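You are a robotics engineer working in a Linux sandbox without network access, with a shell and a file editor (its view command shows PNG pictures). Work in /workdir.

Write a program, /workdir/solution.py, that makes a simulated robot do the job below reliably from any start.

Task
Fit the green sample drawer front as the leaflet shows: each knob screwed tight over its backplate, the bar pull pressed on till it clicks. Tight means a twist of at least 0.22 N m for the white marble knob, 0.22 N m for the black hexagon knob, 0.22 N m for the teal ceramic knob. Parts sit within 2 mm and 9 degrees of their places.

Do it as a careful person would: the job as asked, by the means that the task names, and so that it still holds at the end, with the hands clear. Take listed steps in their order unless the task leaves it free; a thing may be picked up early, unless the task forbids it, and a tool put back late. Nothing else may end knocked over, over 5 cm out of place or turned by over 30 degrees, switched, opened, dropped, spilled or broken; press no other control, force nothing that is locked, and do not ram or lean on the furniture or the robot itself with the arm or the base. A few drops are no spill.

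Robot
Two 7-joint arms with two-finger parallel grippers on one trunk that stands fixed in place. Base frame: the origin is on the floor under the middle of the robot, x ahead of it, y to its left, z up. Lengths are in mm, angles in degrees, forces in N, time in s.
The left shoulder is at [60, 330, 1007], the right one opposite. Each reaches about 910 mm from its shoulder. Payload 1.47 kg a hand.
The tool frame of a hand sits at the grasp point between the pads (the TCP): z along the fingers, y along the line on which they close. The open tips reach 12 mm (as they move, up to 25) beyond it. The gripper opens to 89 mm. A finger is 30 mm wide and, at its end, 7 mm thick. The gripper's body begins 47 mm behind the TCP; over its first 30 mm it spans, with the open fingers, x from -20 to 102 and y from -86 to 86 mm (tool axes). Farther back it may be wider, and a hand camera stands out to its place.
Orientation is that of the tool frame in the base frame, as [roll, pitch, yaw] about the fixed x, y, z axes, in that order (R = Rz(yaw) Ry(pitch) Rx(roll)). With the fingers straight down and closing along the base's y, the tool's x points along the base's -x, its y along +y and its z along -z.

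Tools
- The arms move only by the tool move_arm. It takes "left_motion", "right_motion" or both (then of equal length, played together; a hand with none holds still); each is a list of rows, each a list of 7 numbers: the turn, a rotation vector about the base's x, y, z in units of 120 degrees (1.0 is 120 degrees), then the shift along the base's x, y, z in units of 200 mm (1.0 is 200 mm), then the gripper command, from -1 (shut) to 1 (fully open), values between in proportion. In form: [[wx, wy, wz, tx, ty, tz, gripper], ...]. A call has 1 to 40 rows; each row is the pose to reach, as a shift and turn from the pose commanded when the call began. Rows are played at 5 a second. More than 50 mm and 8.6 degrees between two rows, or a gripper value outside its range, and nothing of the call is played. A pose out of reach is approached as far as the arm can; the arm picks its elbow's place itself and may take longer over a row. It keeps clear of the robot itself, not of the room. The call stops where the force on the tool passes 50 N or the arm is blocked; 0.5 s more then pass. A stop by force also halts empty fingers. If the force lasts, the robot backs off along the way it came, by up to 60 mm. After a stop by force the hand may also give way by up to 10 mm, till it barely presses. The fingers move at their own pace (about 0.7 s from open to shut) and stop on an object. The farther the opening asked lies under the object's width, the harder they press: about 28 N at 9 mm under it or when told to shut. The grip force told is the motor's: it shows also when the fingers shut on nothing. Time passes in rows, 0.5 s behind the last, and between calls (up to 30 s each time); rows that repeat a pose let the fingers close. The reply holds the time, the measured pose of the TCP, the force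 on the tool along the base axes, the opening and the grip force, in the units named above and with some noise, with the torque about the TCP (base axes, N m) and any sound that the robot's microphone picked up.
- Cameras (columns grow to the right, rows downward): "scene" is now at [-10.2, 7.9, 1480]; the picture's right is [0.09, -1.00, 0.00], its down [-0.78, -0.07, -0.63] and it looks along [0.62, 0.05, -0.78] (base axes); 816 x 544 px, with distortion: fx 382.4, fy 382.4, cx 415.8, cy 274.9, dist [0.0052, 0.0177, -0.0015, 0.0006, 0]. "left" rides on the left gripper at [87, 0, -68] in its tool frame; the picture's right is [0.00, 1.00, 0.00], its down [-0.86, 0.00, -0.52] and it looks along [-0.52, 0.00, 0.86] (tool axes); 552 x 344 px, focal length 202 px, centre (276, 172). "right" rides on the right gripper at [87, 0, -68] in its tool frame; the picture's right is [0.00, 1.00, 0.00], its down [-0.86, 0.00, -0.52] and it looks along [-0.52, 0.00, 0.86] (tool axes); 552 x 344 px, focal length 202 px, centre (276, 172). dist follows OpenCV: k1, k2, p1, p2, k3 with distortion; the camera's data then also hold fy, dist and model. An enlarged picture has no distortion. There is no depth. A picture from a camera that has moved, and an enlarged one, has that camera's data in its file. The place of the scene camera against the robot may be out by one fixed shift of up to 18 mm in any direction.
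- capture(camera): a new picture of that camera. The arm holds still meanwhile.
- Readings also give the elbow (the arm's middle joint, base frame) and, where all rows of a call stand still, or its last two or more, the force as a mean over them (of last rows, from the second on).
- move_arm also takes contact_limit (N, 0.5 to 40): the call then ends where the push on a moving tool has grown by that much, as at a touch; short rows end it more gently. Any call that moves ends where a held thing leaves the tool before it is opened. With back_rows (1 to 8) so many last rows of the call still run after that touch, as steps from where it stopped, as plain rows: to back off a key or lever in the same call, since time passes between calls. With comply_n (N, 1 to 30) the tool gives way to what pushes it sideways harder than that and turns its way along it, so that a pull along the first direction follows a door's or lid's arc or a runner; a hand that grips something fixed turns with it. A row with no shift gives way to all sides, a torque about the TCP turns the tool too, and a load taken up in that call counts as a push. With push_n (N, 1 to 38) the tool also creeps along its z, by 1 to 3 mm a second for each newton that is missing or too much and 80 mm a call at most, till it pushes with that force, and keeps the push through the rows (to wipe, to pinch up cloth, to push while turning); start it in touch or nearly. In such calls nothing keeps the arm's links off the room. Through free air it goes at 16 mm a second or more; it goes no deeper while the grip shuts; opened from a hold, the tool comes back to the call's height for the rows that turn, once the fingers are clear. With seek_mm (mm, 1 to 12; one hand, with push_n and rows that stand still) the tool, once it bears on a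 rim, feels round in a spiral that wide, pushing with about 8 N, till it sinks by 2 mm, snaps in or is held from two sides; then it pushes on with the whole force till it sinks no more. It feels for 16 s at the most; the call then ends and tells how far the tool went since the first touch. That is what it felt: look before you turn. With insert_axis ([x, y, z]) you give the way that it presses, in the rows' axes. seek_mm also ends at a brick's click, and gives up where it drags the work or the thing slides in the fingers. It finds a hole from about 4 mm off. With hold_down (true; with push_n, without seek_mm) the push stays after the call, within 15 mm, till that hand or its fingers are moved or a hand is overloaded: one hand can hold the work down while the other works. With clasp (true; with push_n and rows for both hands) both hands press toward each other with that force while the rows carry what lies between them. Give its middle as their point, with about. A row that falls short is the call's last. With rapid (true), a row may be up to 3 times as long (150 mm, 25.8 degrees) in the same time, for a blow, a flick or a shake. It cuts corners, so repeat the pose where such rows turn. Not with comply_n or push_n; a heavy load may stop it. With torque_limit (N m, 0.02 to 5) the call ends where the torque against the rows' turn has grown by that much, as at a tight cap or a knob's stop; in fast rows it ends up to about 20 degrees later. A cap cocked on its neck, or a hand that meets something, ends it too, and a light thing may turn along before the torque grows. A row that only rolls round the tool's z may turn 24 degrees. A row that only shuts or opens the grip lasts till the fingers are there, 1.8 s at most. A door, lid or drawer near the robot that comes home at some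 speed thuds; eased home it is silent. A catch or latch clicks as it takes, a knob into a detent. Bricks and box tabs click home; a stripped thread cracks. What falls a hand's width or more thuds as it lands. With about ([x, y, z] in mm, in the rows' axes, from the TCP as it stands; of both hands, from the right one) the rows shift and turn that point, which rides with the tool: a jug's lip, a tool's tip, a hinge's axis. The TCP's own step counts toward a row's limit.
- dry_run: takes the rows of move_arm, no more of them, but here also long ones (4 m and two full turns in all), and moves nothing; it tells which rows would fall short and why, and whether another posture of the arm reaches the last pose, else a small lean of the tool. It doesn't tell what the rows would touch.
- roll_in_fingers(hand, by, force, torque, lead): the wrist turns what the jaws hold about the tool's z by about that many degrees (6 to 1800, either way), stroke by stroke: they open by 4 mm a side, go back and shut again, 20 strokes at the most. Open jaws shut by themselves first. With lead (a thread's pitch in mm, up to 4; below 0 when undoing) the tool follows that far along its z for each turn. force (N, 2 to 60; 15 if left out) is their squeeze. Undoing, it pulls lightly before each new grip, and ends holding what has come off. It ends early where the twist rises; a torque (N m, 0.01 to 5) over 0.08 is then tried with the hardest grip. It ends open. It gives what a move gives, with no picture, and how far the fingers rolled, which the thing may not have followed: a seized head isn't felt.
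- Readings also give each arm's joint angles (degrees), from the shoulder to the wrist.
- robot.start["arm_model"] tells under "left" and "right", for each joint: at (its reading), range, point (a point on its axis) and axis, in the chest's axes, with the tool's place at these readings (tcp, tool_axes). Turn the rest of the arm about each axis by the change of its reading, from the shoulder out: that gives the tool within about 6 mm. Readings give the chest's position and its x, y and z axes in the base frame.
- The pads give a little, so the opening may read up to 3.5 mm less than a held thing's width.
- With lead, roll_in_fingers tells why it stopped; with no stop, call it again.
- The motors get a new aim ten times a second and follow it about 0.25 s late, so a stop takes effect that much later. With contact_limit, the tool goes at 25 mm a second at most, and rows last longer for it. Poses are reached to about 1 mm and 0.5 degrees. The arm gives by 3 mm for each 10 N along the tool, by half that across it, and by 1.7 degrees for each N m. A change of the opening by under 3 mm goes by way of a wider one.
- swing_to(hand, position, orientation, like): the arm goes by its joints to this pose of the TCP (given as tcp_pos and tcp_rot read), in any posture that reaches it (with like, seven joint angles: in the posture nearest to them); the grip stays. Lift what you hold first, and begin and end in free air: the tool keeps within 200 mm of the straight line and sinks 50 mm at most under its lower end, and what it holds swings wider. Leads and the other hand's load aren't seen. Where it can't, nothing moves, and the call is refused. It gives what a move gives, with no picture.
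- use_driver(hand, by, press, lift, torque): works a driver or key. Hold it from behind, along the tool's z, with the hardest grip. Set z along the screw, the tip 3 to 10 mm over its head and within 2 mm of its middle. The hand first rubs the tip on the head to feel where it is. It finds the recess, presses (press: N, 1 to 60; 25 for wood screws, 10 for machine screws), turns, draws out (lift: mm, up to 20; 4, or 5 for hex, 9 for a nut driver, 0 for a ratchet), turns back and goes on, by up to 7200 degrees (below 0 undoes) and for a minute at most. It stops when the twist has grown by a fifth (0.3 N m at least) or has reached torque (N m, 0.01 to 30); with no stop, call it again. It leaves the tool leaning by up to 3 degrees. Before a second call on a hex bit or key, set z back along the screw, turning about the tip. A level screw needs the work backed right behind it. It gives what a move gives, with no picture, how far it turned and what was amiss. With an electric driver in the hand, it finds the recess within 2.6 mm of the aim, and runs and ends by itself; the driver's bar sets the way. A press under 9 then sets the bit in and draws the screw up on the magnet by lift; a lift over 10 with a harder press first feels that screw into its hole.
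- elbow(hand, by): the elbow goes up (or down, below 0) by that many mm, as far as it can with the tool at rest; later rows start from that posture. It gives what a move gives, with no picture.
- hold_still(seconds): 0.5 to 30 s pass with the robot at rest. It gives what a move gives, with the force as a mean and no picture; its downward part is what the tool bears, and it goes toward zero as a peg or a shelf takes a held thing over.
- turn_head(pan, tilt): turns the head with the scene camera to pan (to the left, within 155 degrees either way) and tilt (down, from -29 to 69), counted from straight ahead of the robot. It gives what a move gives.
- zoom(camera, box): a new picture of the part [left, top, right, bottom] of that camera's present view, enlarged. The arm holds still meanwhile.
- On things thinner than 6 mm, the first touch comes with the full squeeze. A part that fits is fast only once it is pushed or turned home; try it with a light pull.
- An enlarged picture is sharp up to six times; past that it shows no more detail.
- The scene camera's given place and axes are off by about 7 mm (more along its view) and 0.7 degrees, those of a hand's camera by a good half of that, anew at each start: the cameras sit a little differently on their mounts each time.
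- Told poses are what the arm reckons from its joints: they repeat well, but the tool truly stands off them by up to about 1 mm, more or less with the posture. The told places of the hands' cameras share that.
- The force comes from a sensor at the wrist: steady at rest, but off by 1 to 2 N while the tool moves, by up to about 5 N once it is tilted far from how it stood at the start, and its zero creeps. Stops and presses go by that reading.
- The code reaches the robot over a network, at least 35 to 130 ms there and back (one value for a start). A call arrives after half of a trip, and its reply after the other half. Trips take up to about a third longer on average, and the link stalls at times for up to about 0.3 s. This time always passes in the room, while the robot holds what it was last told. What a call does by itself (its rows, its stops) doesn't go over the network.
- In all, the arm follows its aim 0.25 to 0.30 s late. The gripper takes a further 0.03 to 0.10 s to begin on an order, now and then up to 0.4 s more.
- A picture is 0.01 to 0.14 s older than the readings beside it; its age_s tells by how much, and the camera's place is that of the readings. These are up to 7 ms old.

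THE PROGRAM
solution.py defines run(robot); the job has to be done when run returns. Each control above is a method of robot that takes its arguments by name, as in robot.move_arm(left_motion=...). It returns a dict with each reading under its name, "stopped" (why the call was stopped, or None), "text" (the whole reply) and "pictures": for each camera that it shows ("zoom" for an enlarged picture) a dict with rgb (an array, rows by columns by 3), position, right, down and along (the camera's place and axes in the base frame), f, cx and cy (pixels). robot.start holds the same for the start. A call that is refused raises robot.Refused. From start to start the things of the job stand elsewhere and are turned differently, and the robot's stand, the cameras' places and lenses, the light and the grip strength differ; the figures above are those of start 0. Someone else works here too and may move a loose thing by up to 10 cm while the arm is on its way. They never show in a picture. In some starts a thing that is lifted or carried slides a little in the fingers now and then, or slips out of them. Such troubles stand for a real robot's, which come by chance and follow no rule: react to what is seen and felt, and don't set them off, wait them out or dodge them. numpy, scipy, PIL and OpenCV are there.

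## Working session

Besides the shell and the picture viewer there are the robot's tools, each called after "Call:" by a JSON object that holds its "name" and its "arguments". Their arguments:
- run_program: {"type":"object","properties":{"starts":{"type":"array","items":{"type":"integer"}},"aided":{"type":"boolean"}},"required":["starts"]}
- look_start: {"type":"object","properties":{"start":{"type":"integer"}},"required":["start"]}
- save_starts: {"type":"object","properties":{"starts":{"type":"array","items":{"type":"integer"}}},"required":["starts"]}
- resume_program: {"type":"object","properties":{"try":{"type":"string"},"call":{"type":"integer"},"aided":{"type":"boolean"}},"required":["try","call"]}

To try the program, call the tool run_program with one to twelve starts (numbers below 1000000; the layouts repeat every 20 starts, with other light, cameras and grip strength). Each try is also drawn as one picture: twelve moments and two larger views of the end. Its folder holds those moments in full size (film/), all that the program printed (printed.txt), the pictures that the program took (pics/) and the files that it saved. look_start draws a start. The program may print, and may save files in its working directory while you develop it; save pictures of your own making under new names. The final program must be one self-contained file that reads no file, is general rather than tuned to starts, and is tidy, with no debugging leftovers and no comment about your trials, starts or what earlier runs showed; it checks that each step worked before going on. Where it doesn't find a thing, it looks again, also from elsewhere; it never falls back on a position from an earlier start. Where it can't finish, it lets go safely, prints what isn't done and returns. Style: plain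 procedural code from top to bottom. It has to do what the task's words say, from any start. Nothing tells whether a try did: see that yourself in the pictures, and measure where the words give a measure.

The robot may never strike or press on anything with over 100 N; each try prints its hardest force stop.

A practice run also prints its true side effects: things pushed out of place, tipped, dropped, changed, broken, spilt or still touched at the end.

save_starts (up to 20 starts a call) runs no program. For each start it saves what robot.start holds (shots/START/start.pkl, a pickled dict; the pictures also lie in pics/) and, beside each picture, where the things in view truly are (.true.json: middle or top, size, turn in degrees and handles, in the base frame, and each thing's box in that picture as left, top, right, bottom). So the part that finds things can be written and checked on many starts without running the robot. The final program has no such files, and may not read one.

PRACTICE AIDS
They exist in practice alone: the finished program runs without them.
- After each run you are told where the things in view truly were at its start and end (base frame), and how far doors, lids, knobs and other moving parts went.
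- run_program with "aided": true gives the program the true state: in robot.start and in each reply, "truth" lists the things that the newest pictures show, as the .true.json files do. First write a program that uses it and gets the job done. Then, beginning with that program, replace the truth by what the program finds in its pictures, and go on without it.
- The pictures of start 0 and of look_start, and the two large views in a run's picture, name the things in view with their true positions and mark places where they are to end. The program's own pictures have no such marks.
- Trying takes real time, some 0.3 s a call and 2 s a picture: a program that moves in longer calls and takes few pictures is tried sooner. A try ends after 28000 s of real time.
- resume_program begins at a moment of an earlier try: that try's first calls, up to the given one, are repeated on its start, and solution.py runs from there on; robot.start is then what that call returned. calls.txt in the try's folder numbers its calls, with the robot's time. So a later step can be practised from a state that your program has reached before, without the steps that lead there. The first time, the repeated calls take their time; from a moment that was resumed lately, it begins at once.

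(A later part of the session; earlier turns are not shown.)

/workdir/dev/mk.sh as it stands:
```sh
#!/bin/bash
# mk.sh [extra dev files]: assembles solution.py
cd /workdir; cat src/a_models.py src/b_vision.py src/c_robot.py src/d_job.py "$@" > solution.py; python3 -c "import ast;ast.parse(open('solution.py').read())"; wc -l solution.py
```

```bash
cd /workdir; cat src/d_job.py
```

```text
# ---------------------------------------------------------------- planning a hold

def seat_of(job, hand, name):
    return job['front'][hand] @ PARTS[name]['seat']


def possible_holds(name, pose):
    """All holds on a part as it lies that an arm could take, the easiest first."""
    part, found = PARTS[name], []
    for grip, lean in itertools.product(part['grips'], range(-180, 180, 5)):
        frame = grip['frame'] @ turn(y=lean)
        if (pose @ frame)[2, 2] < 0.7:
            continue
        for hand in SIDES:
            for share, slide in itertools.product((1, 0.55, 0.2), (0, -6, 6, -12, 12)):
                tool = frame @ shift(slide, 0, tip_length(grip['width']) - share * grip['depth'])
                cost = strain(hand, shift(z=30) @ pose @ tool)
                if cost == np.inf:
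                    break
                cost += (lean / 35) ** 2 + 5 * (1 - share) + abs(slide) / 4 + 3 * grip['spare']
                found.append(dict(grip, hand=hand, lean=lean, tool=tool, cost=cost + 3 * (grip['width'] > 60)))
    return sorted(found, key=lambda hold: hold['cost'])


def hold_is_clear(name, pose, hold, heights):
    """Whether the open fingers come down round a part without meeting it or anything else."""
    narrow, wide = hold['width'], open_width(hold['width'])
    fingers = apply(hold['tool'], hand_shape(wide, wide))
    if any(((fingers @ faces[:, :3].T + faces[:, 3]).max(1) < 1).any() for faces in PARTS[name]['faces']):
        return False
    return clearance(heights, pose @ hold['tool'], hand_shape(narrow, wide)) > -0.3


def seat_places(job, name, hold, heights):
    """The hand's poses that put a part, held in this way, into its seat, with their costs."""
    if hold['lean'] or hold['spare']:
        return []
    part, hand = PARTS[name], hold['hand']
    seat = seat_of(job, hand, name) @ turn(z=THREAD_EXTRA_TURN * (part['kind'] == 'knob'))
    shape = hand_shape(hold['width'], open_width(hold['width']))
    places = [seat @ turn(z=yaw) @ hold['tool'] for yaw in range(0, 360, part['period'] or 30)]
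    taken = yaw_of(job['poses'][name] @ hold['tool'])
    return [(strain(hand, shift(z=15) @ place) + abs(wrap(yaw_of(place) - taken)) / 90, place)
            for place in places if clearance(heights, place, shape) > -2]


def free_spots(job, name, heights):
    """Level spots where a part can be put down for a new hold, with their costs."""
    part, front = PARTS[name], job['front']['scene']
    fitters = [hand for hand in SIDES if strain(hand, seat_of(job, hand, name) @ shift(z=55)) < np.inf]
    spots = []
    for x, y in itertools.product((-25, -45, -145), range(-140, 141, 20)):
        spot = front @ shift(x, y, 0 if abs(x) < FRONT[0] else -FRONT_HEIGHT)
        footprint = apply(spot, filled((-30, 30), (-part['radius'] - 12, part['radius'] + 12), (0, 0), 5))
        cost = min([strain(hand, spot @ shift(z=90)) for hand in fitters], default=np.inf)
        if cost < np.inf and abs(height_at(heights, footprint) - spot[2, 3]).max() < 1:
            distance = np.linalg.norm((spot - front @ part['seat'])[:2, 3])
            spots.append((cost + distance / 200 + 2 * (abs(x) > FRONT[0]), spot))
    return sorted(spots, key=lambda spot: spot[0])


def spare_places(name, hold, heights, spots, tilts):
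    """The hand's poses that put a part down on a free spot at one of these tilts, with their costs."""
    part, hand = PARTS[name], hold['hand']
    shape = hand_shape(hold['width'], open_width(hold['width']))
    places = []
    for tilt in [tilt for tilt in tilts if -71 < wrap(hold['lean'] + tilt) < 37]:
        for (cost, spot), yaw in itertools.product(spots, (0, -40, 40, -90, 90)):
            attitude = turn(z=yaw) @ turn(y=hold['lean'] + tilt) @ inverse(hold['tool'])
            pose = resting(part, attitude, *spot[:3, 3])
            place = pose @ hold['tool']
            cost += strain(hand, shift(z=30) @ place) - pose[0, 2]
            if cost == np.inf or (tilt_of(pose) > 5) != (tilt != 0) or np.ptp(apply(pose, part['corners'])[:, 2]) > 80:
                continue
            drop = max(0, 0.5 - clearance(heights, place, shape))
            if drop < (16 if part['kind'] == 'bar' else 2) and clearance(heights, pose, part_shape(name)) > -1:
                places.append((cost + drop / 4, shift(z=drop) @ place))
    return places


def make_plan(job, name):
    """Chooses a hold and where it takes the part: into its seat if that can be done, else upright
    onto a free spot, else, for a toppled part, onto its side there. None if nothing can be done."""
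    part, pose = PARTS[name], job['poses'][name]
    holds_by_cost = possible_holds(name, pose)
    roomy, tight = relief(job, 7, name), relief(job, 2, name)
    spots = free_spots(job, name, tight)
    aside = 75 if part['kind'] == 'plate' else 90
    goals = [None, (0,)] + [(-aside, aside)] * int(tilt_of(pose) > 45)
    for tilts, heights in itertools.product(goals, (roomy, tight)):
        plans = []
        for hold in holds_by_cost:
            if len(plans) >= 8:
                break
            if not setbacks_near(job, pose @ hold['tool']) and hold_is_clear(name, pose, hold, heights):
                places = (spare_places(name, hold, tight, spots, tilts) if tilts
                          else seat_places(job, name, hold, tight))
                plans += [dict(hold, place=place, seats=not tilts, cost=hold['cost'] + cost)
                          for cost, place in sorted(places, key=lambda place: place[0])[:2] if cost < np.inf]
        for plan in sorted(plans, key=lambda plan: plan['cost']):
            take = pose @ plan['tool']
            over = shift(z=35) @ take
            if can_follow(job, plan['hand'], [over, take, over, shift(z=20) @ plan['place'], plan['place']]):
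                return plan
    return None


# ---------------------------------------------------------------- taking and putting down

def drag_clear(job, name):
    """Drags a part that offers no hold toward open ground, with the shut fingertips on top of it."""
    part, pose = PARTS[name], job['poses'][name]
    heights, crowding = relief(job, 2, name), relief(job, 25, name)
    points, centre = apply(pose, part_shape(name)), middle(part, pose)
    top = shift(*centre[:2], points[np.hypot(*(points - centre)[:, :2].T) < 15, 2].max())
    drags = []
    for direction in range(0, 360, 15):
        steps = [turn(z=direction) @ shift(length) @ turn(z=-direction) for length in (0, 15, 30, 45, 60)]
        climb = -min(0, *(clearance(heights, step @ pose, part_shape(name)) for step in steps[1:]))
        ground = np.minimum(height_at(crowding, apply(steps[-1], points)) - points[:, 2].min(), 30).clip(0).mean()
        for hand, yaw, lean in itertools.product(SIDES, range(-90, 91, 30), (0, -20, -40)):
            start = top @ turn(z=yaw) @ turn(y=lean) @ shift(z=tip_length(0))
            cost = climb + ground / 3 + (strain(hand, start) + strain(hand, steps[-1] @ start)) / 4
            if cost < np.inf and all(clearance(heights, step @ start, hand_shape(0, 0)) > -1 for step in steps):
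                drags.append((cost + 5 * setbacks_near(job, steps[-1] @ start), hand, start, steps[-1]))
    if not drags:
        raise Unfinished(f'the {name} lies where no hand can get at it')
    _, hand, start, step = min(drags, key=lambda drag: drag[0])
    use_hand(job, hand)
    set_fingers(job, hand, 0)
    travel(job, hand, shift(z=apply(pose, part['corners'])[:, 2].max() - top[2, 3] + 8) @ start)
    if move(job, hand, shift(z=-12) @ start, 2, contact_limit=3):
        move(job, hand, step @ hand_pose(job, hand), 3, push_n=5)
    rise(job, hand, LOOK_HEIGHT)
    job['setbacks'].append(step @ start)


def take(job, name, plan):
    """Closes the fingers on a part. False if they meet something on the way or close on nothing."""
    hand, part, pose = plan['hand'], PARTS[name], job['poses'][name]
    target, seen_from = pose @ plan['tool'], hand_pose(job, hand)
    tips = apply(target, hand_shape(plan['width'], plan['width']))[:, 2].min()
    use_hand(job, hand)
    set_fingers(job, hand, open_width(plan['width']))
    above = apply(pose, part['corners'])[:, 2].max() + 6 - tips
    if travel(job, hand, shift(z=above) @ target):
        move(job, hand, target, 4, contact_limit=5)
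        if np.linalg.norm((hand_pose(job, hand) - target)[:3, 3]) < 2.5:
            set_fingers(job, hand, 0)
            if abs(job['readings'][hand + '_opening'] - plan['width'] + 1) < 4:
                held = inverse(hand_pose(job, hand)) @ pose
                job['held'][hand] = name, shift(y=inverse(plan['tool'])[1, 3] - held[1, 3]) @ held
                job['misleading'][name], job['setbacks'] = [], []
                return True
            set_fingers(job, hand, open_width(plan['width']))
    rise(job, hand, LOOK_HEIGHT)
    job['setbacks'] += [target, seen_from]
    return False


def let_go(job, hand):
    """Opens the fingers, notes where the part then is and lifts the hand clear of it."""
    name, held = job['held'].pop(hand)
    job['poses'][name] = hand_pose(job, hand) @ held
    set_fingers(job, hand, open_width(max(job['readings'][hand + '_opening'], 14)))
    rise(job, hand, LOOK_HEIGHT)


def put_down(job, name, plan):
    """Carries a part to a free spot and sets it down gently. False if it is lost on the way."""
    hand, pose = plan['hand'], plan['place'] @ inverse(plan['tool'])
    arrived = travel(job, hand, shift(z=12) @ plan['place'])
    if arrived:
        look_in_hand(job, hand)
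        held = job['held'][hand][1]
        place = plan['place'] if abs(plan['lean']) > 55 else pose @ inverse(held)
        sunk = apply(pose, part_shape(name))[:, 2].min() - apply(place @ held, part_shape(name))[:, 2].min()
        move(job, hand, shift(z=sunk + 5) @ place, 10)
        move(job, hand, shift(z=sunk - 2.5) @ place, 1.2, contact_limit=3)
    kept = holds(job, hand)
    let_go(job, hand)
    return arrived and kept


# ---------------------------------------------------------------- fitting

def foot_height(job, hand):
    """How high the foot of the held part is over the drawer front."""
    return (inverse(job['front'][hand]) @ hand_pose(job, hand) @ job['held'][hand][1])[2, 3]


def line_up(job, hand, pose):
    """Brings the held part to a pose, as closely as the arm can."""
    target = pose @ inverse(job['held'][hand][1])
    for _ in range(2):
        move(job, hand, target, 10)
        if np.linalg.norm((hand_pose(job, hand) - target)[:2, 3]) < 0.6:
            break


def insert(job, name, plan):
    """Carries a part over its stud or pins and lowers it onto them. False if it doesn't go on."""
    hand, kind = plan['hand'], PARTS[name]['kind']
    on_face = plan['place'] @ inverse(plan['tool']) @ shift(z=-PARTS[name]['seat'][2, 3])
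    top = PIN_HEIGHT if kind == 'bar' else STUD_HEIGHT
    bottom = {'plate': 0, 'knob': PARTS[name]['seat'][2, 3] + THREAD_LENGTH, 'bar': 1}[kind]
    if not travel(job, hand, on_face @ shift(z=STUD_HEIGHT + 7) @ inverse(job['held'][hand][1])):
        return False
    if kind == 'knob' and plate_has_moved(job, hand, name):
        return False
    for attempt in range(3):
        look_in_hand(job, hand)
        line_up(job, hand, on_face @ shift(z=top + 3))
        move(job, hand, shift(z=bottom - 3 - foot_height(job, hand)) @ hand_pose(job, hand), 1.5, contact_limit=6)
        if holds(job, hand):
            stand(job, hand, 5, push_n=5)
        if attempt and holds(job, hand) and foot_height(job, hand) > bottom + 2:
            stand(job, hand, 5, push_n=8, seek_mm=4)
        if not holds(job, hand):
            return False
        if foot_height(job, hand) < bottom + 2:
            return True
        rise(job, hand, top + 10 - foot_height(job, hand))
    return False


def in_seat(job, hand, name):
    """Whether a part sits in its place, as the hand's camera sees it; None if it can't be made out."""
    part, seat = PARTS[name], seat_of(job, hand, name)
    view = zoom_view(job, hand, middle(part, seat), part['radius'] + 15)
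    starts = [seat @ turn(z=yaw) for yaw in range(0, part['period'] or 1, 15)] + [job['poses'][name]]
    play = (2, 2, 3, 1, 1, 15) if part['kind'] == 'knob' else (3, 3, 4, 8, 8, 8)
    score, pose = best_of(refine(view, part, start, play) for start in starts)
    if score < CLEAR:
        return None
    job['poses'][name] = pose
    gap, tilt, yaw = offsets(part, pose, seat)
    return bool(np.hypot(*gap[:2]) < 2 and abs(gap[2]) < 2.5 and tilt < 5 and (abs(yaw) < 7 or part['kind'] == 'knob'))


def confirm_seat(job, hand, name):
    """Looks whether a part that was let go sits in its place; if not, also from two other sides."""
    set_fingers(job, hand, FULL_OPENING)
    over = hand_pose(job, hand)
    for yaw in (0, 35, -35):
        if yaw:
            travel(job, hand, over @ turn(z=yaw) @ shift(-15, 0, 10))
        if in_seat(job, hand, name):
            return True
    return False


def plate_has_moved(job, hand, knob):
    """Looks at the backplate under a knob that is about to go on, and notes if it needs fitting anew."""
    plate = next(name for name, part in PARTS.items()
                 if part['kind'] == 'plate' and part['seat'][1, 3] == PARTS[knob]['seat'][1, 3])
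    if in_seat(job, hand, plate) is False:
        job['fitted'].remove(plate)
    return plate not in job['fitted']


def screw_tight(job, name, plan):
    """Turns a knob that sits on its stud until the twist reaches the tightening torque. The thread
    is started before the fingers first open."""
    hand, seat = plan['hand'], seat_of(job, plan['hand'], name)
    job['poses'][name] = hand_pose(job, hand) @ job['held'].pop(hand)[1]
    axis = shift(*job['poses'][name][:3, 3])
    stroke = [axis @ turn(z=-angle) @ inverse(axis) @ hand_pose(job, hand) for angle in range(6, 61, 6)]
    call(job, 'move_arm', **rows_for(job, hand, stroke), torque_limit=0.15)
    set_fingers(job, hand, plan['width'] + 12)
    pad_height = PARTS[name]['grips'][0]['frame'][2, 3] - plan['depth'] + tip_length(plan['width'])
    for turned in range(0, int(360 * (THREAD_LENGTH / THREAD_LEAD + 4)), 840):
        left_to_go = max(THREAD_LENGTH - THREAD_LEAD * turned / 360, 0)
        yaw = yaw_of(hand_pose(job, hand))
        move(job, hand, shift(*apply(seat, (0, 0, left_to_go + pad_height))) @ turn(z=yaw), 5, contact_limit=8)
        stopped = call(job, 'roll_in_fingers', hand=hand, by=840, lead=THREAD_LEAD, torque=TIGHTENING_TORQUE)['stopped']
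        if stopped:
            break
    set_fingers(job, hand, open_width(plan['width']))
    rise(job, hand, LOOK_HEIGHT)
    return 'rose to the torque' in str(stopped)


def press_home(job, name, plan):
    """Presses the bar pull on until it clicks, and tries it with a light pull. If it isn't fast
    then, it is pressed harder with the fingertips, and has to be tried again."""
    hand, start = plan['hand'], hand_pose(job, plan['hand'])
    stand(job, hand, 8, push_n=15)
    fast = move(job, hand, shift(z=15) @ hand_pose(job, hand), 0.7, contact_limit=5) and holds(job, hand)
    if not fast:
        move(job, hand, shift(z=-2) @ start, 1.5, contact_limit=6)
    let_go(job, hand)
    if not fast:
        top = plan['place'] @ inverse(plan['tool']) @ shift(z=PARTS[name]['height'] + tip_length(0))
        top[:3, :3] = plan['place'][:3, :3]
        set_fingers(job, hand, 0)
        move(job, hand, shift(z=PIN_HEIGHT + 5) @ top, 15, contact_limit=5)
        move(job, hand, shift(z=-3) @ top, 1.5, contact_limit=5)
        if hand_pose(job, hand)[2, 3] < top[2, 3] + PIN_HEIGHT - 3:
            stand(job, hand, 8, push_n=28)
        rise(job, hand, LOOK_HEIGHT)
    return bool(fast)


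def fasten(job, name, plan):
    """Makes a part that is on its stud or pins fast, lets go of it and checks its seat."""
    kind = PARTS[name]['kind']
    if kind == 'plate':
        let_go(job, plan['hand'])
    fast = kind == 'plate' or (screw_tight if kind == 'knob' else press_home)(job, name, plan)
    return confirm_seat(job, plan['hand'], name) and fast


def give_back(job, name, plan):
    """Puts a part that is still in the hand down on a free spot. False if it is lost."""
    heights = relief(job, 2, name)
    places = spare_places(name, plan, heights, free_spots(job, name, heights), (0,))
    if holds(job, plan['hand']) and places:
        return put_down(job, name, dict(plan, place=min(places, key=lambda place: place[0])[1]))
    let_go(job, plan['hand'])
    return False


def advance(job, name):
    """Takes a part one step on: into its place, or onto a free spot where it needs another hold or
    the other hand. Returns whether it is still known where the part is."""
    part, hands = PARTS[name], list(SIDES)
    for _ in range(2):
        hand = look_at(job, hands, name)
        plan = hand and make_plan(job, name)
        if plan is None or plan['hand'] == hand:
            break
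        hands = [plan['hand']]
    if hand and plan is None:
        drag_clear(job, name)
    if plan is None or not take(job, name, plan):
        return False
    if not plan['seats']:
        return put_down(job, name, plan)
    is_on = part['kind'] != 'plate' and alike(part, job['poses'][name], seat_of(job, hand, name), 8, 181)
    if not (is_on or insert(job, name, plan)):
        return give_back(job, name, plan)
    if fasten(job, name, plan):
        job['fitted'].append(name)
        print('Fitted:', name)
    return True


def fit_parts(job):
    """Fits the parts in the leaflet's order. One that is lost or was moved is looked for again."""
    tries, known = dict.fromkeys(PARTS, 0), True
    while still_to_fit(job):
        name = still_to_fit(job)[0]
        tries[name] += 1
        if tries[name] > MOST_TRIES:
            raise Unfinished(f'the {name} would not go into its place')
        if not known or name not in job['poses']:
            locate(job, name)
        known = advance(job, name)


def run(robot):
    job = dict(robot=robot, readings=dict(robot.start), opening=dict.fromkeys(SIDES, FULL_OPENING),
               cameras={}, front={}, table=None, leaflet=None, rack=None, poses={}, held={}, fitted=[],
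               setbacks=[], misleading={name: [] for name in PARTS})
    try:
        for hand in SIDES:
            swing_home(job, hand)
        view = find_front(job)
        for hand in SIDES:
            calibrate_hand(job, hand)
        calibrate_head(job, view, job['front']['right'])
        survey(job)
        fit_parts(job)
    except (Unfinished, robot.Refused) as trouble:
        print('Stopped:', trouble)
        print('Not done:', ', '.join(still_to_fit(job)))
    for hand in list(job['held']):
        let_go(job, hand)
    if job['table'] is not None:
        for hand in SIDES:
            park(job, hand)
```

```bash
cd /workdir; cat dev/trace.py; cat dev/ed.py; cat dev/x2.py; ls dev runs
```

```text
# ======== development tracing (not part of the final program)
import time as _time, pickle as _pickle, os as _os
np.set_printoptions(precision=1, suppress=True, linewidth=200)
_T = {}
_OFF = {'round brass backplate': 90, 'stepped nickel backplate': 90, 'copper octagon backplate': 90, 'black hexagon knob': 30, 'bar pull': 90}
_D = open('detail.txt', 'w')
def _say(s, quiet=False):
    if not quiet: print(s, flush=True)
    _D.write(s + '\n'); _D.flush()
def _true(name, pose):
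    t = _T.get('brass bar pull' if name == 'bar pull' else name)
    if t is None or pose is None: return ''
    p = PARTS[name]
    return 'err %s tilt %.1f/%s yaw %.1f' % (middle(p, pose) - [*t['centre'][:2], sum(t['foot_top_z']) / 2], tilt_of(pose), t['tilt'], wrap(yaw_of(pose) - t['yaw'] - _OFF.get(name, 0), p['period']) if p['period'] else 0)
def _wrap(fn, show):
    f = globals()[fn]
    def g(*a, **k):
        t0 = _time.process_time(); r = f(*a, **k)
        s = show(r, *a, **k)
        if s is not None: _say('[%4.0f %4.1f] %s %s' % (_J['job']['readings']['time'], _time.process_time() - t0, fn, s))
        return r
    globals()[fn] = g
_J = {}
_call = call
def call(job, control, **a):
    _J['job'] = job
    r = _call(job, control, **a)
    if r.get('truth') and control in ('zoom', 'capture'):
        for t in r['truth']: _T[t['name']] = t
    h = a.get('hand') or ('left' if 'left_motion' in a else 'right' if 'right_motion' in a else None)
    if h: _say('      . %.1f %s %s %s pos %s rot %s F %s open %s %s %s' % (r['time'], control[:4], h[0], {k: len(v) if 'motion' in k else v for k, v in a.items() if k != 'hand'}, r[h + '_tcp_pos'], r[h + '_tcp_rot'], r[h + '_force'], r[h + '_opening'], (r['stopped'] or '')[:70], (r.get('heard') or '') + (' SHORT ' + str(r[h + '_joint angles']) if 'short' in r['text'] else '')), True)
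    if control == 'roll_in_fingers': _say('   roll %s %s %s %s' % (r.get('fingers rolled'), r['stopped'], r[h + '_tcp_pos'], r.get('heard')))
    elif r.get('heard') or (r['stopped'] and 'contact_limit' not in a) or 'push_n' in a: _say('   ! %s %s %s %s' % (control, (r['stopped'] or '')[:70], r.get('heard'), {k: v for k, v in a.items() if 'motion' not in k}))
    return r
_SC = []
_refine = refine
def refine(*a, **k):
    r = _refine(*a, **k); _SC.append(round(float(r[0]), 2)); return r
def _sc():
    s = max(_SC, default=0); _SC.clear(); return s
def _pl(p):
    if p is None: return 'NONE'
    return '%s seats=%s lean %d w %s cost %.1f place %s yaw %.0f tilt %.0f' % (p['hand'], p['seats'], p['lean'], p['width'], p['cost'], p['place'][:3, 3], yaw_of(p['place']), tilt_of(p['place']))
_wrap('calibrate_hand', lambda r, j, h: '%s %s yaw %.2f mount %s' % (h, j['front'][h][:3, 3], yaw_of(j['front'][h]), j['cameras'][h]['mount'][:3, 3]))
_wrap('survey', lambda r, j: str(_sc()) + ' lf %s rack %s ' % (None if j['leaflet'] is None else '%s %.0f' % (j['leaflet'][:2, 3].round(), yaw_of(j['leaflet'])), j['rack'] is not None) + ' | '.join('%s %s t%.0f' % (n[:3], p[:3, 3].round().astype(int), tilt_of(p)) for n, p in j['poses'].items() if n not in j['fitted']))
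_wrap('sweep', lambda r, j, n: '%s %s' % (n, j['poses'].get(n, np.zeros((4, 4)))[:3, 3]))
_wrap('look_at', lambda r, j, h, n: '%s %s %.2f %s %s' % (n[:6], r, _sc(), j['poses'][n][:3, 3], _true(n, j['poses'][n])))
_wrap('make_plan', lambda r, j, n: _pl(r))
_wrap('drag_clear', lambda r, j, n: '')
_wrap('take', lambda r, j, n, p: '%s open %s' % (r, j['readings'][p['hand'] + '_opening']))
def _held(j, h):
    n, H = j['held'][h]; return '%s %s' % (H[:3, 3], _true(n, hand_pose(j, h) @ H))
_wrap('look_in_hand', lambda r, j, h: '%s %.2f %s' % (r, _sc(), _held(j, h)))
_wrap('put_down', lambda r, j, n, p: '%s %s' % (r, j['poses'][n][:3, 3]))
_wrap('insert', lambda r, j, n, p: '%s foot %.1f open %s' % (r, foot_height(j, p['hand']), j['readings'][p['hand'] + '_opening']))
_wrap('in_seat', lambda r, j, h, n: '%s %s %.2f off %s tilt %.1f yaw %.1f; %s' % (n[:6], r, _sc(), *offsets(PARTS[n], j['poses'][n], seat_of(j, h, n)), _true(n, j['poses'][n])))
_wrap('press_home', lambda r, j, n, p: str(r))
_wrap('travel', lambda r, j, h, t: None if r else 'FAILED %s at %s for %s open %s' % (h, hand_pose(j, h)[:3, 3], t[:3, 3], j['readings'][h + '_opening']))
_wrap('can_follow', lambda r, j, h, s: None if r else _say('refused %s %s yaw %.0f tilt %.0f -> %s yaw %.0f tilt %.0f' % (h, s[1][:3, 3], yaw_of(s[1]), tilt_of(s[1]), s[-1][:3, 3], yaw_of(s[-1]), tilt_of(s[-1])), True))
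_advance = advance
def advance(job, name):
    slim = {k: v for k, v in job.items() if k not in ('robot', 'readings', 'cameras')}
    slim['cameras'] = {c: dict(v, image=np.zeros(v['image'].shape[:2] + (0,)), covered=None) for c, v in job['cameras'].items()}
    _pickle.dump(slim, open('job_%07.1f.pkl' % job['readings']['time'], 'wb'))
    return _advance(job, name)
def _restore(robot):
    """the job as it was saved at the moment from which a try is resumed"""
    import glob
    f = max(f for f in glob.glob('/workdir/runs/%s/job_*.pkl' % _RESUME) if float(f[-11:-4]) <= robot.start['time'] + 0.3)
    job = dict(_pickle.load(open(f, 'rb')), robot=robot, readings=dict(robot.start)); _J['job'] = job
    job['readings'].update(robot.start)
    return job
_run = run
def run(robot):
    _run(robot); print(' ' * 2500 + '\nEND', _J['job']['fitted'].__len__(), _J['job']['readings']['time'])
A,B,C,D=['/workdir/src/%s.py'%n for n in ('a_models','b_vision','c_robot','d_job')]
def sub(f,a,b,n=1):
    s=open(f).read(); assert s.count(a)==n,(f,a,s.count(a)); open(f,'w').write(s.replace(a,b))
def func(f,name,new):
    """replace a top-level function (new may be empty or hold several)"""
    import re
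    s=open(f).read(); m=re.search(r'^def %s\(.*?(?=^\S(?<!\))|\Z)'%name,s.replace('\ndef %s('%name,'\ndef %s('%name),re.S|re.M)
    i=s.index('\ndef %s('%name)+1
    m=re.search(r'\n\n\n(?=\S)',s[i:]); j=i+m.end() if m else len(s)
    new=new.strip('\n'); open(f,'w').write(s[:i]+(new+('\n\n\n' if m else '\n') if new else '')+s[j:])

_RESUME = '012_start4'
def run(robot):
    job = _restore(robot); h = 'left'; name = 'white marble knob'
    job['opening'][h] = 0
    c = apply(seat_of(job, h, name), (0, 0, 20))
    def show(tag):
        zoom_view(job, h, c, 45); t = _T[name]; _say('%s %s %s %s' % (tag, t['centre'], t['foot_top_z'], t['tilt']))
    show('held')
    job['opening'][h] = 46; stand(job, h, 3); show('open')
    call(job, 'hold_still', seconds=1); show('later')
    print(' ' * 2500)
dev:
cal1.py
common.py
dump.py
e1.py
e2.py
e3.py
e4.py
e5.py
ed.py
fitdims.py
kin.py
lib0.py
m1.py
mk.sh
mont.py
t1.py
t10.py
t11.py
t12.py
t2.py
t3.py
t4.py
t5.py
t6.py
t7.py
t8.py
t9.py
trace.py
v0.py
x1.py
x2.py

runs:
002_start1
003_start1
004_start1
005_start1
006_start1
007_start11
007_start13
007_start16
007_start17
007_start19
007_start3
007_start6
007_start8
008_start1
009_start1
010_start1
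011_start0
011_start3
012_start1
012_start11
012_start12
012_start14
012_start16
012_start17
012_start18
012_start2
012_start4
012_start5
012_start7
012_start9
013_start16
014_start4
```

```bash
cd /workdir; cut -c1-200 runs/014_start4/printed.txt | head; awk 'length>120{print FILENAME": "FNR": "length}' src/*.py; dev/mk.sh dev/trace.py
```

```text
held [650.0, 214.0, 794.0] [778.0, 809.0] 0
open [649.0, 214.0, 790.0] [775.0, 806.0] 0
later [649.0, 214.0, 790.0] [775.0, 806.0] 0
                                                                                                                                                                                                        
src/c_robot.py: 360: 121
src/c_robot.py: 425: 121
1458 solution.py
```

Call:
{"name": "run_program", "arguments": {"starts": [2,4,11,17,6,8,10,13,15,19], "aided": true}}

```text
start 2: the program crashed; ended at 391 s after 262 calls; force stops 0; side effects: none; picture: runs/015_start2/film.png
truly, at the start (base frame, mm): round brass backplate middle [710.0, 303.0, 757.0], turned -90.0 degrees; stepped nickel backplate middle [710.0, 447.0, 757.0], turned -90.0 degrees; copper octagon backplate middle [710.0, 375.0, 757.0], turned -90.0 degrees; white marble knob middle [835.0, -291.0, 755.0], turned -128.0 degrees; black hexagon knob middle [656.0, -348.0, 756.0], turned 71.0 degrees; teal ceramic knob middle [817.0, -168.0, 756.0], turned -103.0 degrees; brass bar pull middle [579.0, -288.0, 756.0], turned -75.0 degrees; sample drawer front middle [665.0, 50.0, 761.0], turned -90.0 degrees
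truly, at the end (base frame, mm): round brass backplate middle [698.0, 164.0, 766.0], turned -90.0 degrees; stepped nickel backplate middle [698.0, 49.0, 766.0], turned -90.0 degrees; copper octagon backplate middle [697.0, -66.0, 766.0], turned -90.0 degrees; white marble knob middle [835.0, -291.0, 755.0], turned -128.0 degrees; black hexagon knob middle [656.0, -348.0, 756.0], turned 71.0 degrees; teal ceramic knob middle [817.0, -168.0, 756.0], turned -103.0 degrees; brass bar pull middle [579.0, -288.0, 756.0], turned -75.0 degrees
-40 tilt 0
[ 210  0.0] take True open 50.1
[ 219  0.0] look_in_hand None 0.98 [  1.4   0.  -22.7] err [ 0.2 -0.8 -0.3] tilt 0.7/1 yaw 0.1
[ 226  0.1] put_down True [620.2 -50.9 765.5]
[ 240  0.4] look_at copper right 0.93 [619.9 -51.1 763. ] err [-0.1 -1.1 -1.1] tilt 0.2/0 yaw 0.0
[ 240  0.2] make_plan right seats=True lean 0 w 50 cost 1.8 place [698.6 -65.9 787.1] yaw 45 tilt 0
[ 247  0.0] take True open 50.1
[ 251  0.1] look_in_hand None 0.98 [ -0.9  -0.  -24.4] err [-0.  -0.6 -1.3] tilt 0.5/0 yaw -0.1
   ! move_arm  None {'push_n': 5}
[ 260  0.1] look_in_hand None 0.98 [ -1.   -0.  -23.4] err [-0.5 -0.5 -0.9] tilt 0.3/0 yaw -0.0
   ! move_arm  None {'push_n': 5}
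   ! move_arm stopped in row 5 (right hand): it sank and bears again, or is held fro None {'push_n': 8, 'seek_mm': 4}
[ 275  0.2] insert True foot 0.5 open 50.1
[ 279  0.1] in_seat copper False 0.97 off [-2.  -1.5 -0.4] tilt 0.3 yaw 0.1; err [-0.4 -1.3 -0.9] tilt 0.3/0 yaw -0.0
[ 282  0.2] in_seat copper False 0.89 off [-1.8 -1.6 -0.7] tilt 0.1 yaw -0.0; err [-0.2 -1.4 -1.2] tilt 0.1/0 yaw -0.2
[ 286  0.2] in_seat copper False 0.88 off [-2.  -1.1 -1. ] tilt 0.2 yaw 0.1; err [-0.4 -1.  -1.5] tilt 0.2/0 yaw -0.0
[ 289  0.8] look_at copper None 0.46 [696.6 -67.  762.6] err [-0.4 -1.  -1.5] tilt 0.2/0 yaw -0.0
[ 295  5.0] survey 0.87 lf [862.  95.] 19 rack True cop [690 -67 776] t179 | whi [ 836 -293  740] t1 | bla [ 655 -350  739] t2 | tea [ 817 -169  739] t1 | bar [ 578 -289  740] t1
[ 308  0.6] look_at copper None 0.38 [689.8 -67.  776.2] err [-7.1 -1.   7.3] tilt 179.1/0 yaw 0.5
[ 314  4.5] survey 0.85 lf [862.  95.] 19 rack True whi [ 836 -293  740] t1 | bla [ 655 -350  739] t1 | tea [ 817 -169  739] t1 | bar [ 578 -288  740] t1
Traceback (most recent call last):
  File "solution.py", line 1458, in run
    _run(robot); print(' ' * 2500 + '\nEND', _J['job']['fitted'].__len__(), _J['job']['readings']['time'])
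    ~~~~^^^^^^^
  File "solution.py", line 1373, in run
    fit_parts(job)
    ~~~~~~~~~^^^^^
  File "solution.py", line 1357, in fit_parts
    locate(job, name)
    ~~~~~~^^^^^^^^^^^
  File "solution.py", line 930, in locate
    look(job)
    ~~~~^^^^^
  File "solution.py", line 1402, in g
    s = show(r, *a, **k)
TypeError: <lambda>() got an unexpected keyword argument 'name'

start 4: the program ran to its end; ended at 1028 s after 482 calls; force stops 0; side effects: none; picture: runs/015_start4/film.png
truly, at the start (base frame, mm): round brass backplate middle [660.0, 353.0, 757.0], turned -90.0 degrees; stepped nickel backplate middle [664.0, 495.0, 757.0], turned -91.0 degrees; copper octagon backplate middle [661.0, 430.0, 757.0], turned -91.0 degrees; white marble knob middle [718.0, -241.0, 755.0], turned -156.0 degrees; black hexagon knob middle [588.0, -397.0, 756.0], turned -62.0 degrees; teal ceramic knob middle [574.0, -192.0, 756.0], turned -123.0 degrees; brass bar pull middle [483.0, -101.0, 756.0], turned -77.0 degrees; sample drawer front middle [615.0, 100.0, 761.0], turned -90.0 degrees
truly, at the end (base frame, mm): round brass backplate middle [648.0, 215.0, 766.0], turned -90.0 degrees; stepped nickel backplate middle [571.0, 221.0, 784.0], turned -82.0 degrees; copper octagon backplate middle [661.0, 430.0, 757.0], turned -91.0 degrees; white marble knob middle [718.0, -241.0, 755.0], turned -156.0 degrees; black hexagon knob middle [588.0, -397.0, 756.0], turned -62.0 degrees; teal ceramic knob middle [574.0, -192.0, 756.0], turned -123.0 degrees; brass bar pull middle [483.0, -101.0, 756.0], turned -77.0 degrees
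                                                                                                                                                                                                                                                                                                                                                                                                                                                                                                                                                                                                                                                                                                                                                                                                                                                                                                                                                                                                                                                                                                                                                                                                                                                                                                                                                                                                                                                                                                                                                                                                                                                                                                                                                                                                                                                                                                                                                                                                                                                                                                                                                                                                                                                                                                                                                                                                                                                                                                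                                                                                      
END 1 1028.4

start 11: the program ran to its end; ended at 1419 s after 844 calls; force stops 0; side effects: none; picture: runs/015_start11/film.png
truly, at the start (base frame, mm): round brass backplate middle [710.0, 253.0, 757.0], turned -90.0 degrees; stepped nickel backplate middle [712.0, 401.0, 757.0], turned -87.0 degrees; copper octagon backplate middle [710.0, 325.0, 757.0], turned -90.0 degrees; white marble knob middle [808.0, -352.0, 755.0], turned -107.0 degrees; black hexagon knob middle [628.0, -294.0, 756.0], turned -121.0 degrees; teal ceramic knob middle [775.0, -245.0, 756.0], turned -128.0 degrees; brass bar pull middle [508.0, -278.0, 756.0], turned -25.0 degrees; sample drawer front middle [665.0, 0.0, 761.0], turned -90.0 degrees
truly, at the end (base frame, mm): round brass backplate middle [698.0, 115.0, 766.0], turned -90.0 degrees; stepped nickel backplate middle [698.0, 0.0, 766.0], turned -90.0 degrees; copper octagon backplate middle [698.0, -115.0, 766.0], turned -90.0 degrees; white marble knob middle [698.0, 115.0, 784.0], turned 0.0 degrees; black hexagon knob middle [698.0, 0.0, 785.0], turned -153.0 degrees; teal ceramic knob middle [697.0, -115.0, 785.0], turned -160.0 degrees; brass bar pull middle [617.0, 0.0, 781.0], turned 90.0 degrees
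                                                                                                                                                                                                                                                                                                                                                                                                                                                                                                                                                                                                                                                                                                                                                                                                                                                                                                                                                                                                                                                                                                                                                                                                                                                                                                                                                                                                                                                                                                                                                                                                                                                                                                                                                                                                                                                                                                                                                                                                                                                                                                                                                                                                                                                                                                                                                                                                                                                                                                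                                                                                      
END 7 1418.8

start 17: the program ran to its end; ended at 1082 s after 382 calls; force stops 0; side effects: none; picture: runs/015_start17/film.png
truly, at the start (base frame, mm): round brass backplate middle [712.0, 355.0, 757.0], turned -91.0 degrees; stepped nickel backplate middle [710.0, 498.0, 757.0], turned -89.0 degrees; copper octagon backplate middle [710.0, 425.0, 757.0], turned -90.0 degrees; white marble knob middle [692.0, -268.0, 755.0], turned -90.0 degrees; black hexagon knob middle [747.0, -293.0, 756.0], turned 101.0 degrees; teal ceramic knob middle [678.0, -189.0, 756.0], turned -105.0 degrees; brass bar pull middle [621.0, -209.0, 756.0], turned -85.0 degrees; sample drawer front middle [665.0, 100.0, 761.0], turned -90.0 degrees
truly, at the end (base frame, mm): round brass backplate middle [699.0, 214.0, 766.0], turned -91.0 degrees; stepped nickel backplate middle [699.0, 100.0, 766.0], turned -91.0 degrees; copper octagon backplate middle [698.0, -16.0, 766.0], turned -90.0 degrees; white marble knob middle [699.0, 215.0, 784.0], turned -73.0 degrees; black hexagon knob middle [698.0, 100.0, 785.0], turned 149.0 degrees; teal ceramic knob middle [698.0, -15.0, 785.0], turned 138.0 degrees; brass bar pull middle [617.0, 100.0, 781.0], turned -90.0 degrees
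                                                                                                                                                                                                                                                                                                                                                                                                                                                                                                                                                                                                                                                                                                                                                                                                                                                                                                                                                                                                                                                                                                                                                                                                                                                                                                                                                                                                                                                                                                                                                                                                                                                                                                                                                                                                                                                                                                                                                                                                                                                                                                                                                                                                                                                                                                                                                                                                                                                                                                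                                                                                      
END 7 1081.6

start 6: the program ran to its end; ended at 919 s after 313 calls; force stops 0; side effects: none; picture: runs/015_start6/film.png
truly, at the start (base frame, mm): round brass backplate middle [660.0, 253.0, 757.0], turned -90.0 degrees; stepped nickel backplate middle [664.0, 391.0, 757.0], turned -92.0 degrees; copper octagon backplate middle [660.0, 325.0, 757.0], turned -90.0 degrees; white marble knob middle [656.0, -322.0, 755.0], turned -117.0 degrees; black hexagon knob middle [584.0, -390.0, 756.0], turned -123.0 degrees; teal ceramic knob middle [694.0, -235.0, 756.0], turned 116.0 degrees; brass bar pull middle [444.0, -233.0, 756.0], turned -129.0 degrees; sample drawer front middle [615.0, 0.0, 761.0], turned -90.0 degrees
truly, at the end (base frame, mm): round brass backplate middle [648.0, 114.0, 766.0], turned -90.0 degrees; stepped nickel backplate middle [648.0, 0.0, 766.0], turned -90.0 degrees; copper octagon backplate middle [648.0, -115.0, 766.0], turned -90.0 degrees; white marble knob middle [648.0, 114.0, 784.0], turned -106.0 degrees; black hexagon knob middle [647.0, -1.0, 785.0], turned -150.0 degrees; teal ceramic knob middle [647.0, -116.0, 785.0], turned 82.0 degrees; brass bar pull middle [566.0, 0.0, 781.0], turned -90.0 degrees
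                                                                                                                                                                                                                                                                                                                                                                                                                                                                                                                                                                                                                                                                                                                                                                                                                                                                                                                                                                                                                                                                                                                                                                                                                                                                                                                                                                                                                                                                                                                                                                                                                                                                                                                                                                                                                                                                                                                                                                                                                                                                                                                                                                                                                                                                                                                                                                                                                                                                                                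                                                                                       
END 7 918.5

start 8: the program crashed; ended at 1316 s after 510 calls; force stops 0; side effects: none; picture: runs/015_start8/film.png
truly, at the start (base frame, mm): round brass backplate middle [660.0, 353.0, 757.0], turned -90.0 degrees; stepped nickel backplate middle [659.0, 502.0, 757.0], turned -91.0 degrees; copper octagon backplate middle [660.0, 425.0, 757.0], turned -90.0 degrees; white marble knob middle [773.0, -198.0, 755.0], turned -69.0 degrees; black hexagon knob middle [577.0, -394.0, 756.0], turned 145.0 degrees; teal ceramic knob middle [647.0, -191.0, 756.0], turned -80.0 degrees; brass bar pull middle [494.0, -148.0, 756.0], turned -46.0 degrees; sample drawer front middle [615.0, 100.0, 761.0], turned -90.0 degrees
truly, at the end (base frame, mm): round brass backplate middle [649.0, 216.0, 766.0], turned -90.0 degrees; stepped nickel backplate middle [649.0, 101.0, 766.0], turned -90.0 degrees; copper octagon backplate middle [649.0, -14.0, 766.0], turned -90.0 degrees; white marble knob middle [648.0, 216.0, 784.0], turned -67.0 degrees; black hexagon knob middle [648.0, 101.0, 785.0], turned 150.0 degrees; teal ceramic knob middle [648.0, -14.0, 785.0], turned -102.0 degrees; brass bar pull middle [492.0, 12.0, 771.0], turned -27.0 degrees; sample drawer front middle [615.0, 101.0, 761.0], turned -90.0 degrees; leaflet middle [956.0, 133.0, 873.0], turned -103.0 degrees
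rr [ 0.3  1.  -1.1] tilt 94.4/93 yaw -0.0
[1066  1.2] make_plan left seats=False lean -70 w 16 cost 39.4 place [449.8 148.4 762.5] yaw -0 tilt 70
[1076  0.1] take False open 33.6
[1081 17.7] survey 0.79 lf [863. 154.] -13 rack True bar [433  83 749] t88
[1106  1.1] look_at bar pu left 0.86 [435.3  83.3 748.4] err [ 0.2  1.4 -0.9] tilt 94.5/93 yaw 0.3
[1106  1.4] make_plan left seats=False lean -70 w 16 cost 39.5 place [449.8 148.4 762.5] yaw -0 tilt 70
[1116  0.1] take True open 16.1
[1122  0.1] look_in_hand None 0.93 [ -1.7 -47.9 -25.3] err [ 1.   0.7 -1.1] tilt 1.2/2 yaw 0.1
[1128  0.2] put_down True [473.8 100.5 753.3]
[1134  1.8] look_at bar pu left 0.87 [469.5 139.2 748.2] err [ 0.   0.8 -1.9] tilt 93.8/92 yaw -0.1
[1134  1.0] make_plan left seats=False lean -70 w 16 cost 39.4 place [449.8 148.4 762.5] yaw -0 tilt 70
[1144  0.1] take True open 16.1
[1150  0.0] look_in_hand None 0.94 [ -1.1 -48.1 -26.1] err [ 1.4  0.2 -0.8] tilt 2.5/2 yaw 0.1
[1156  0.1] put_down True [474.  100.9 753.7]
[1163 13.6] look_at bar pu None 0.60 [474.  100.9 753.7] err [  0.8 -45.1  21.7] tilt 2.6/92 yaw 31.2
[1181  2.6] survey 0.73 lf [863. 154.] -13 rack True bar [457 152 750] t89
[1188  1.9] look_at bar pu left 0.90 [459.6 154.4 748.7] err [ 0.2  0.9 -1. ] tilt 94.0/92 yaw -0.3
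[1188  1.1] make_plan left seats=False lean -70 w 16 cost 39.4 place [449.8 148.4 762.5] yaw -0 tilt 70
[1199  0.1] take True open 16.1
[1205  0.0] look_in_hand None 0.92 [ -1.4 -48.1 -23.5] err [ 1.7 -0.4 -0.9] tilt 2.2/2 yaw -0.1
[1211  0.1] put_down True [471.3 100.5 754.2]
[1217  0.3] look_at bar pu None 0.01 [471.3 100.5 754.2] err [-21.3  88.6  -0.3] tilt 2.1/166 yaw -63.1
[1222 17.9] survey 0.13 lf [863. 154.] -13 rack True 
Traceback (most recent call last):
  File "solution.py", line 1458, in run
    _run(robot); print(' ' * 2500 + '\nEND', _J['job']['fitted'].__len__(), _J['job']['readings']['time'])
    ~~~~^^^^^^^
  File "solution.py", line 1373, in run
    fit_parts(job)
    ~~~~~~~~~^^^^^
  File "solution.py", line 1357, in fit_parts
    locate(job, name)
    ~~~~~~^^^^^^^^^^^
  File "solution.py", line 930, in locate
    look(job)
    ~~~~^^^^^
  File "solution.py", line 1402, in g
    s = show(r, *a, **k)
TypeError: <lambda>() got an unexpected keyword argument 'name'

start 10: the program ran to its end; ended at 1030 s after 321 calls; force stops 0; side effects: none; picture: runs/015_start10/film.png
truly, at the start (base frame, mm): round brass backplate middle [660.0, 353.0, 757.0], turned -90.0 degrees; stepped nickel backplate middle [652.0, 504.0, 757.0], turned -92.0 degrees; copper octagon backplate middle [660.0, 425.0, 757.0], turned -90.0 degrees; white marble knob middle [781.0, -185.0, 755.0], turned -117.0 degrees; black hexagon knob middle [579.0, -255.0, 756.0], turned 52.0 degrees; teal ceramic knob middle [652.0, -205.0, 756.0], turned 37.0 degrees; brass bar pull middle [467.0, -236.0, 756.0], turned 54.0 degrees
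truly, at the end (base frame, mm): round brass backplate middle [648.0, 214.0, 766.0], turned -90.0 degrees; stepped nickel backplate middle [648.0, 99.0, 766.0], turned -91.0 degrees; copper octagon backplate middle [649.0, -15.0, 766.0], turned -90.0 degrees; white marble knob middle [648.0, 215.0, 784.0], turned -121.0 degrees; black hexagon knob middle [648.0, 100.0, 785.0], turned 26.0 degrees; teal ceramic knob middle [649.0, -15.0, 785.0], turned 12.0 degrees; brass bar pull middle [567.0, 99.0, 781.0], turned 91.0 degrees
                                                                                                                                                                                                                                                                                                                                                                                                                                                                                                                                                                                                                                                                                                                                                                                                                                                                                                                                                                                                                                                                                                                                                                                                                                                                                                                                                                                                                                                                                                                                                                                                                                                                                                                                                                                                                                                                                                                                       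                                                                                                                                                                                                                                                                                                                                                                                                                                                                                                                                                                                                                                               
END 7 1029.8

start 13: the program ran to its end; ended at 115 s after 92 calls; force stops 0; side effects: none; picture: runs/015_start13/film.png
truly, at the start (base frame, mm): round brass backplate middle [610.0, 303.0, 757.0], turned -90.0 degrees; stepped nickel backplate middle [610.0, 447.0, 757.0], turned -90.0 degrees; copper octagon backplate middle [610.0, 375.0, 757.0], turned -90.0 degrees; white marble knob middle [695.0, -178.0, 755.0], turned 9.0 degrees; black hexagon knob middle [564.0, -382.0, 756.0], turned -76.0 degrees; teal ceramic knob middle [517.0, -227.0, 756.0], turned -98.0 degrees; brass bar pull middle [440.0, -250.0, 756.0], turned -106.0 degrees; sample drawer front middle [565.0, 50.0, 761.0], turned -90.0 degrees
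truly, at the end (base frame, mm): round brass backplate middle [610.0, 303.0, 757.0], turned -90.0 degrees; stepped nickel backplate middle [610.0, 447.0, 757.0], turned -90.0 degrees; copper octagon backplate middle [610.0, 375.0, 757.0], turned -90.0 degrees; white marble knob middle [695.0, -178.0, 755.0], turned 9.0 degrees; black hexagon knob middle [564.0, -382.0, 756.0], turned -76.0 degrees; teal ceramic knob middle [517.0, -227.0, 756.0], turned -98.0 degrees; brass bar pull middle [440.0, -250.0, 756.0], turned -106.0 degrees
                                                                                                                                                                                                                                                                                                                                                                                                                                                                                                                                                                                                                                                                                                                                                                                                                                                                                                                                                                                                                                                                                                                                                                                                                                                                                                                                                                                                                                                                                                                                                                                                                                                                                                                                                                                                                                                                                                                                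                                                                                                                                                                                                                                                                                                                                                                                                                                                                                                                                                                                                                                                       
END 0 114.5

start 15: the program ran to its end; ended at 885 s after 295 calls; force stops 0; side effects: none; picture: runs/015_start15/film.png
truly, at the start (base frame, mm): round brass backplate middle [610.0, 303.0, 757.0], turned -90.0 degrees; stepped nickel backplate middle [599.0, 445.0, 757.0], turned -84.0 degrees; copper octagon backplate middle [610.0, 375.0, 757.0], turned -90.0 degrees; white marble knob middle [632.0, -289.0, 755.0], turned -86.0 degrees; black hexagon knob middle [535.0, -346.0, 756.0], turned -64.0 degrees; teal ceramic knob middle [753.0, -152.0, 756.0], turned -148.0 degrees; brass bar pull middle [450.0, -234.0, 756.0], turned -92.0 degrees; sample drawer front middle [565.0, 50.0, 761.0], turned -90.0 degrees
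truly, at the end (base frame, mm): round brass backplate middle [599.0, 165.0, 766.0], turned -90.0 degrees; stepped nickel backplate middle [599.0, 50.0, 766.0], turned -90.0 degrees; copper octagon backplate middle [599.0, -64.0, 766.0], turned -91.0 degrees; white marble knob middle [599.0, 165.0, 784.0], turned -75.0 degrees; black hexagon knob middle [599.0, 50.0, 785.0], turned -90.0 degrees; teal ceramic knob middle [599.0, -65.0, 785.0], turned -147.0 degrees; brass bar pull middle [518.0, 50.0, 781.0], turned -90.0 degrees
                                                                                                                                                                                                                                                                                                                                                                                                                                                                                                                                                                                                                                                                                                                                                                                                                                                                                                                                                                                                                                                                                                                                                                                                                                                                                                                                                                                                                                                                                                                                                                                                                                                                                                                                                                                                                                                                                                                                     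                                                                                                                                                                                                                                                                                                                                                                                                                                                                                                                                                                                                                                                  
END 7 885.3

start 19: the program ran to its end; ended at 1076 s after 364 calls; force stops 0; side effects: none; picture: runs/015_start19/film.png
truly, at the start (base frame, mm): round brass backplate middle [660.0, 353.0, 757.0], turned -90.0 degrees; stepped nickel backplate middle [660.0, 497.0, 757.0], turned -88.0 degrees; copper octagon backplate middle [660.0, 425.0, 757.0], turned -90.0 degrees; white marble knob middle [660.0, -235.0, 755.0], turned 118.0 degrees; black hexagon knob middle [551.0, -364.0, 756.0], turned -63.0 degrees; teal ceramic knob middle [664.0, -142.0, 756.0], turned -84.0 degrees; brass bar pull middle [515.0, -226.0, 756.0], turned -106.0 degrees
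truly, at the end (base frame, mm): round brass backplate middle [649.0, 214.0, 766.0], turned -90.0 degrees; stepped nickel backplate middle [649.0, 99.0, 766.0], turned -90.0 degrees; copper octagon backplate middle [649.0, -16.0, 766.0], turned -90.0 degrees; white marble knob middle [649.0, 214.0, 784.0], turned 127.0 degrees; black hexagon knob middle [649.0, 99.0, 785.0], turned -84.0 degrees; teal ceramic knob middle [649.0, -16.0, 785.0], turned -112.0 degrees; brass bar pull middle [568.0, 99.0, 781.0], turned -90.0 degrees
                                                                                                                                                                                                                                                                                                                                                                                                                                                                                                                                                                                                                                                                                                                                                                                                                                                                                                                                                                                                                                                                                                                                                                                                                                                                                                                                                                                                                                                                                                                                                                                                                                                                                                                                                                                                                                                                                                                                     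                                                                                                                                                                                                                                                                                                                                                                                                                                                                                                                                                                                                                                                 
END 7 1076.4
```

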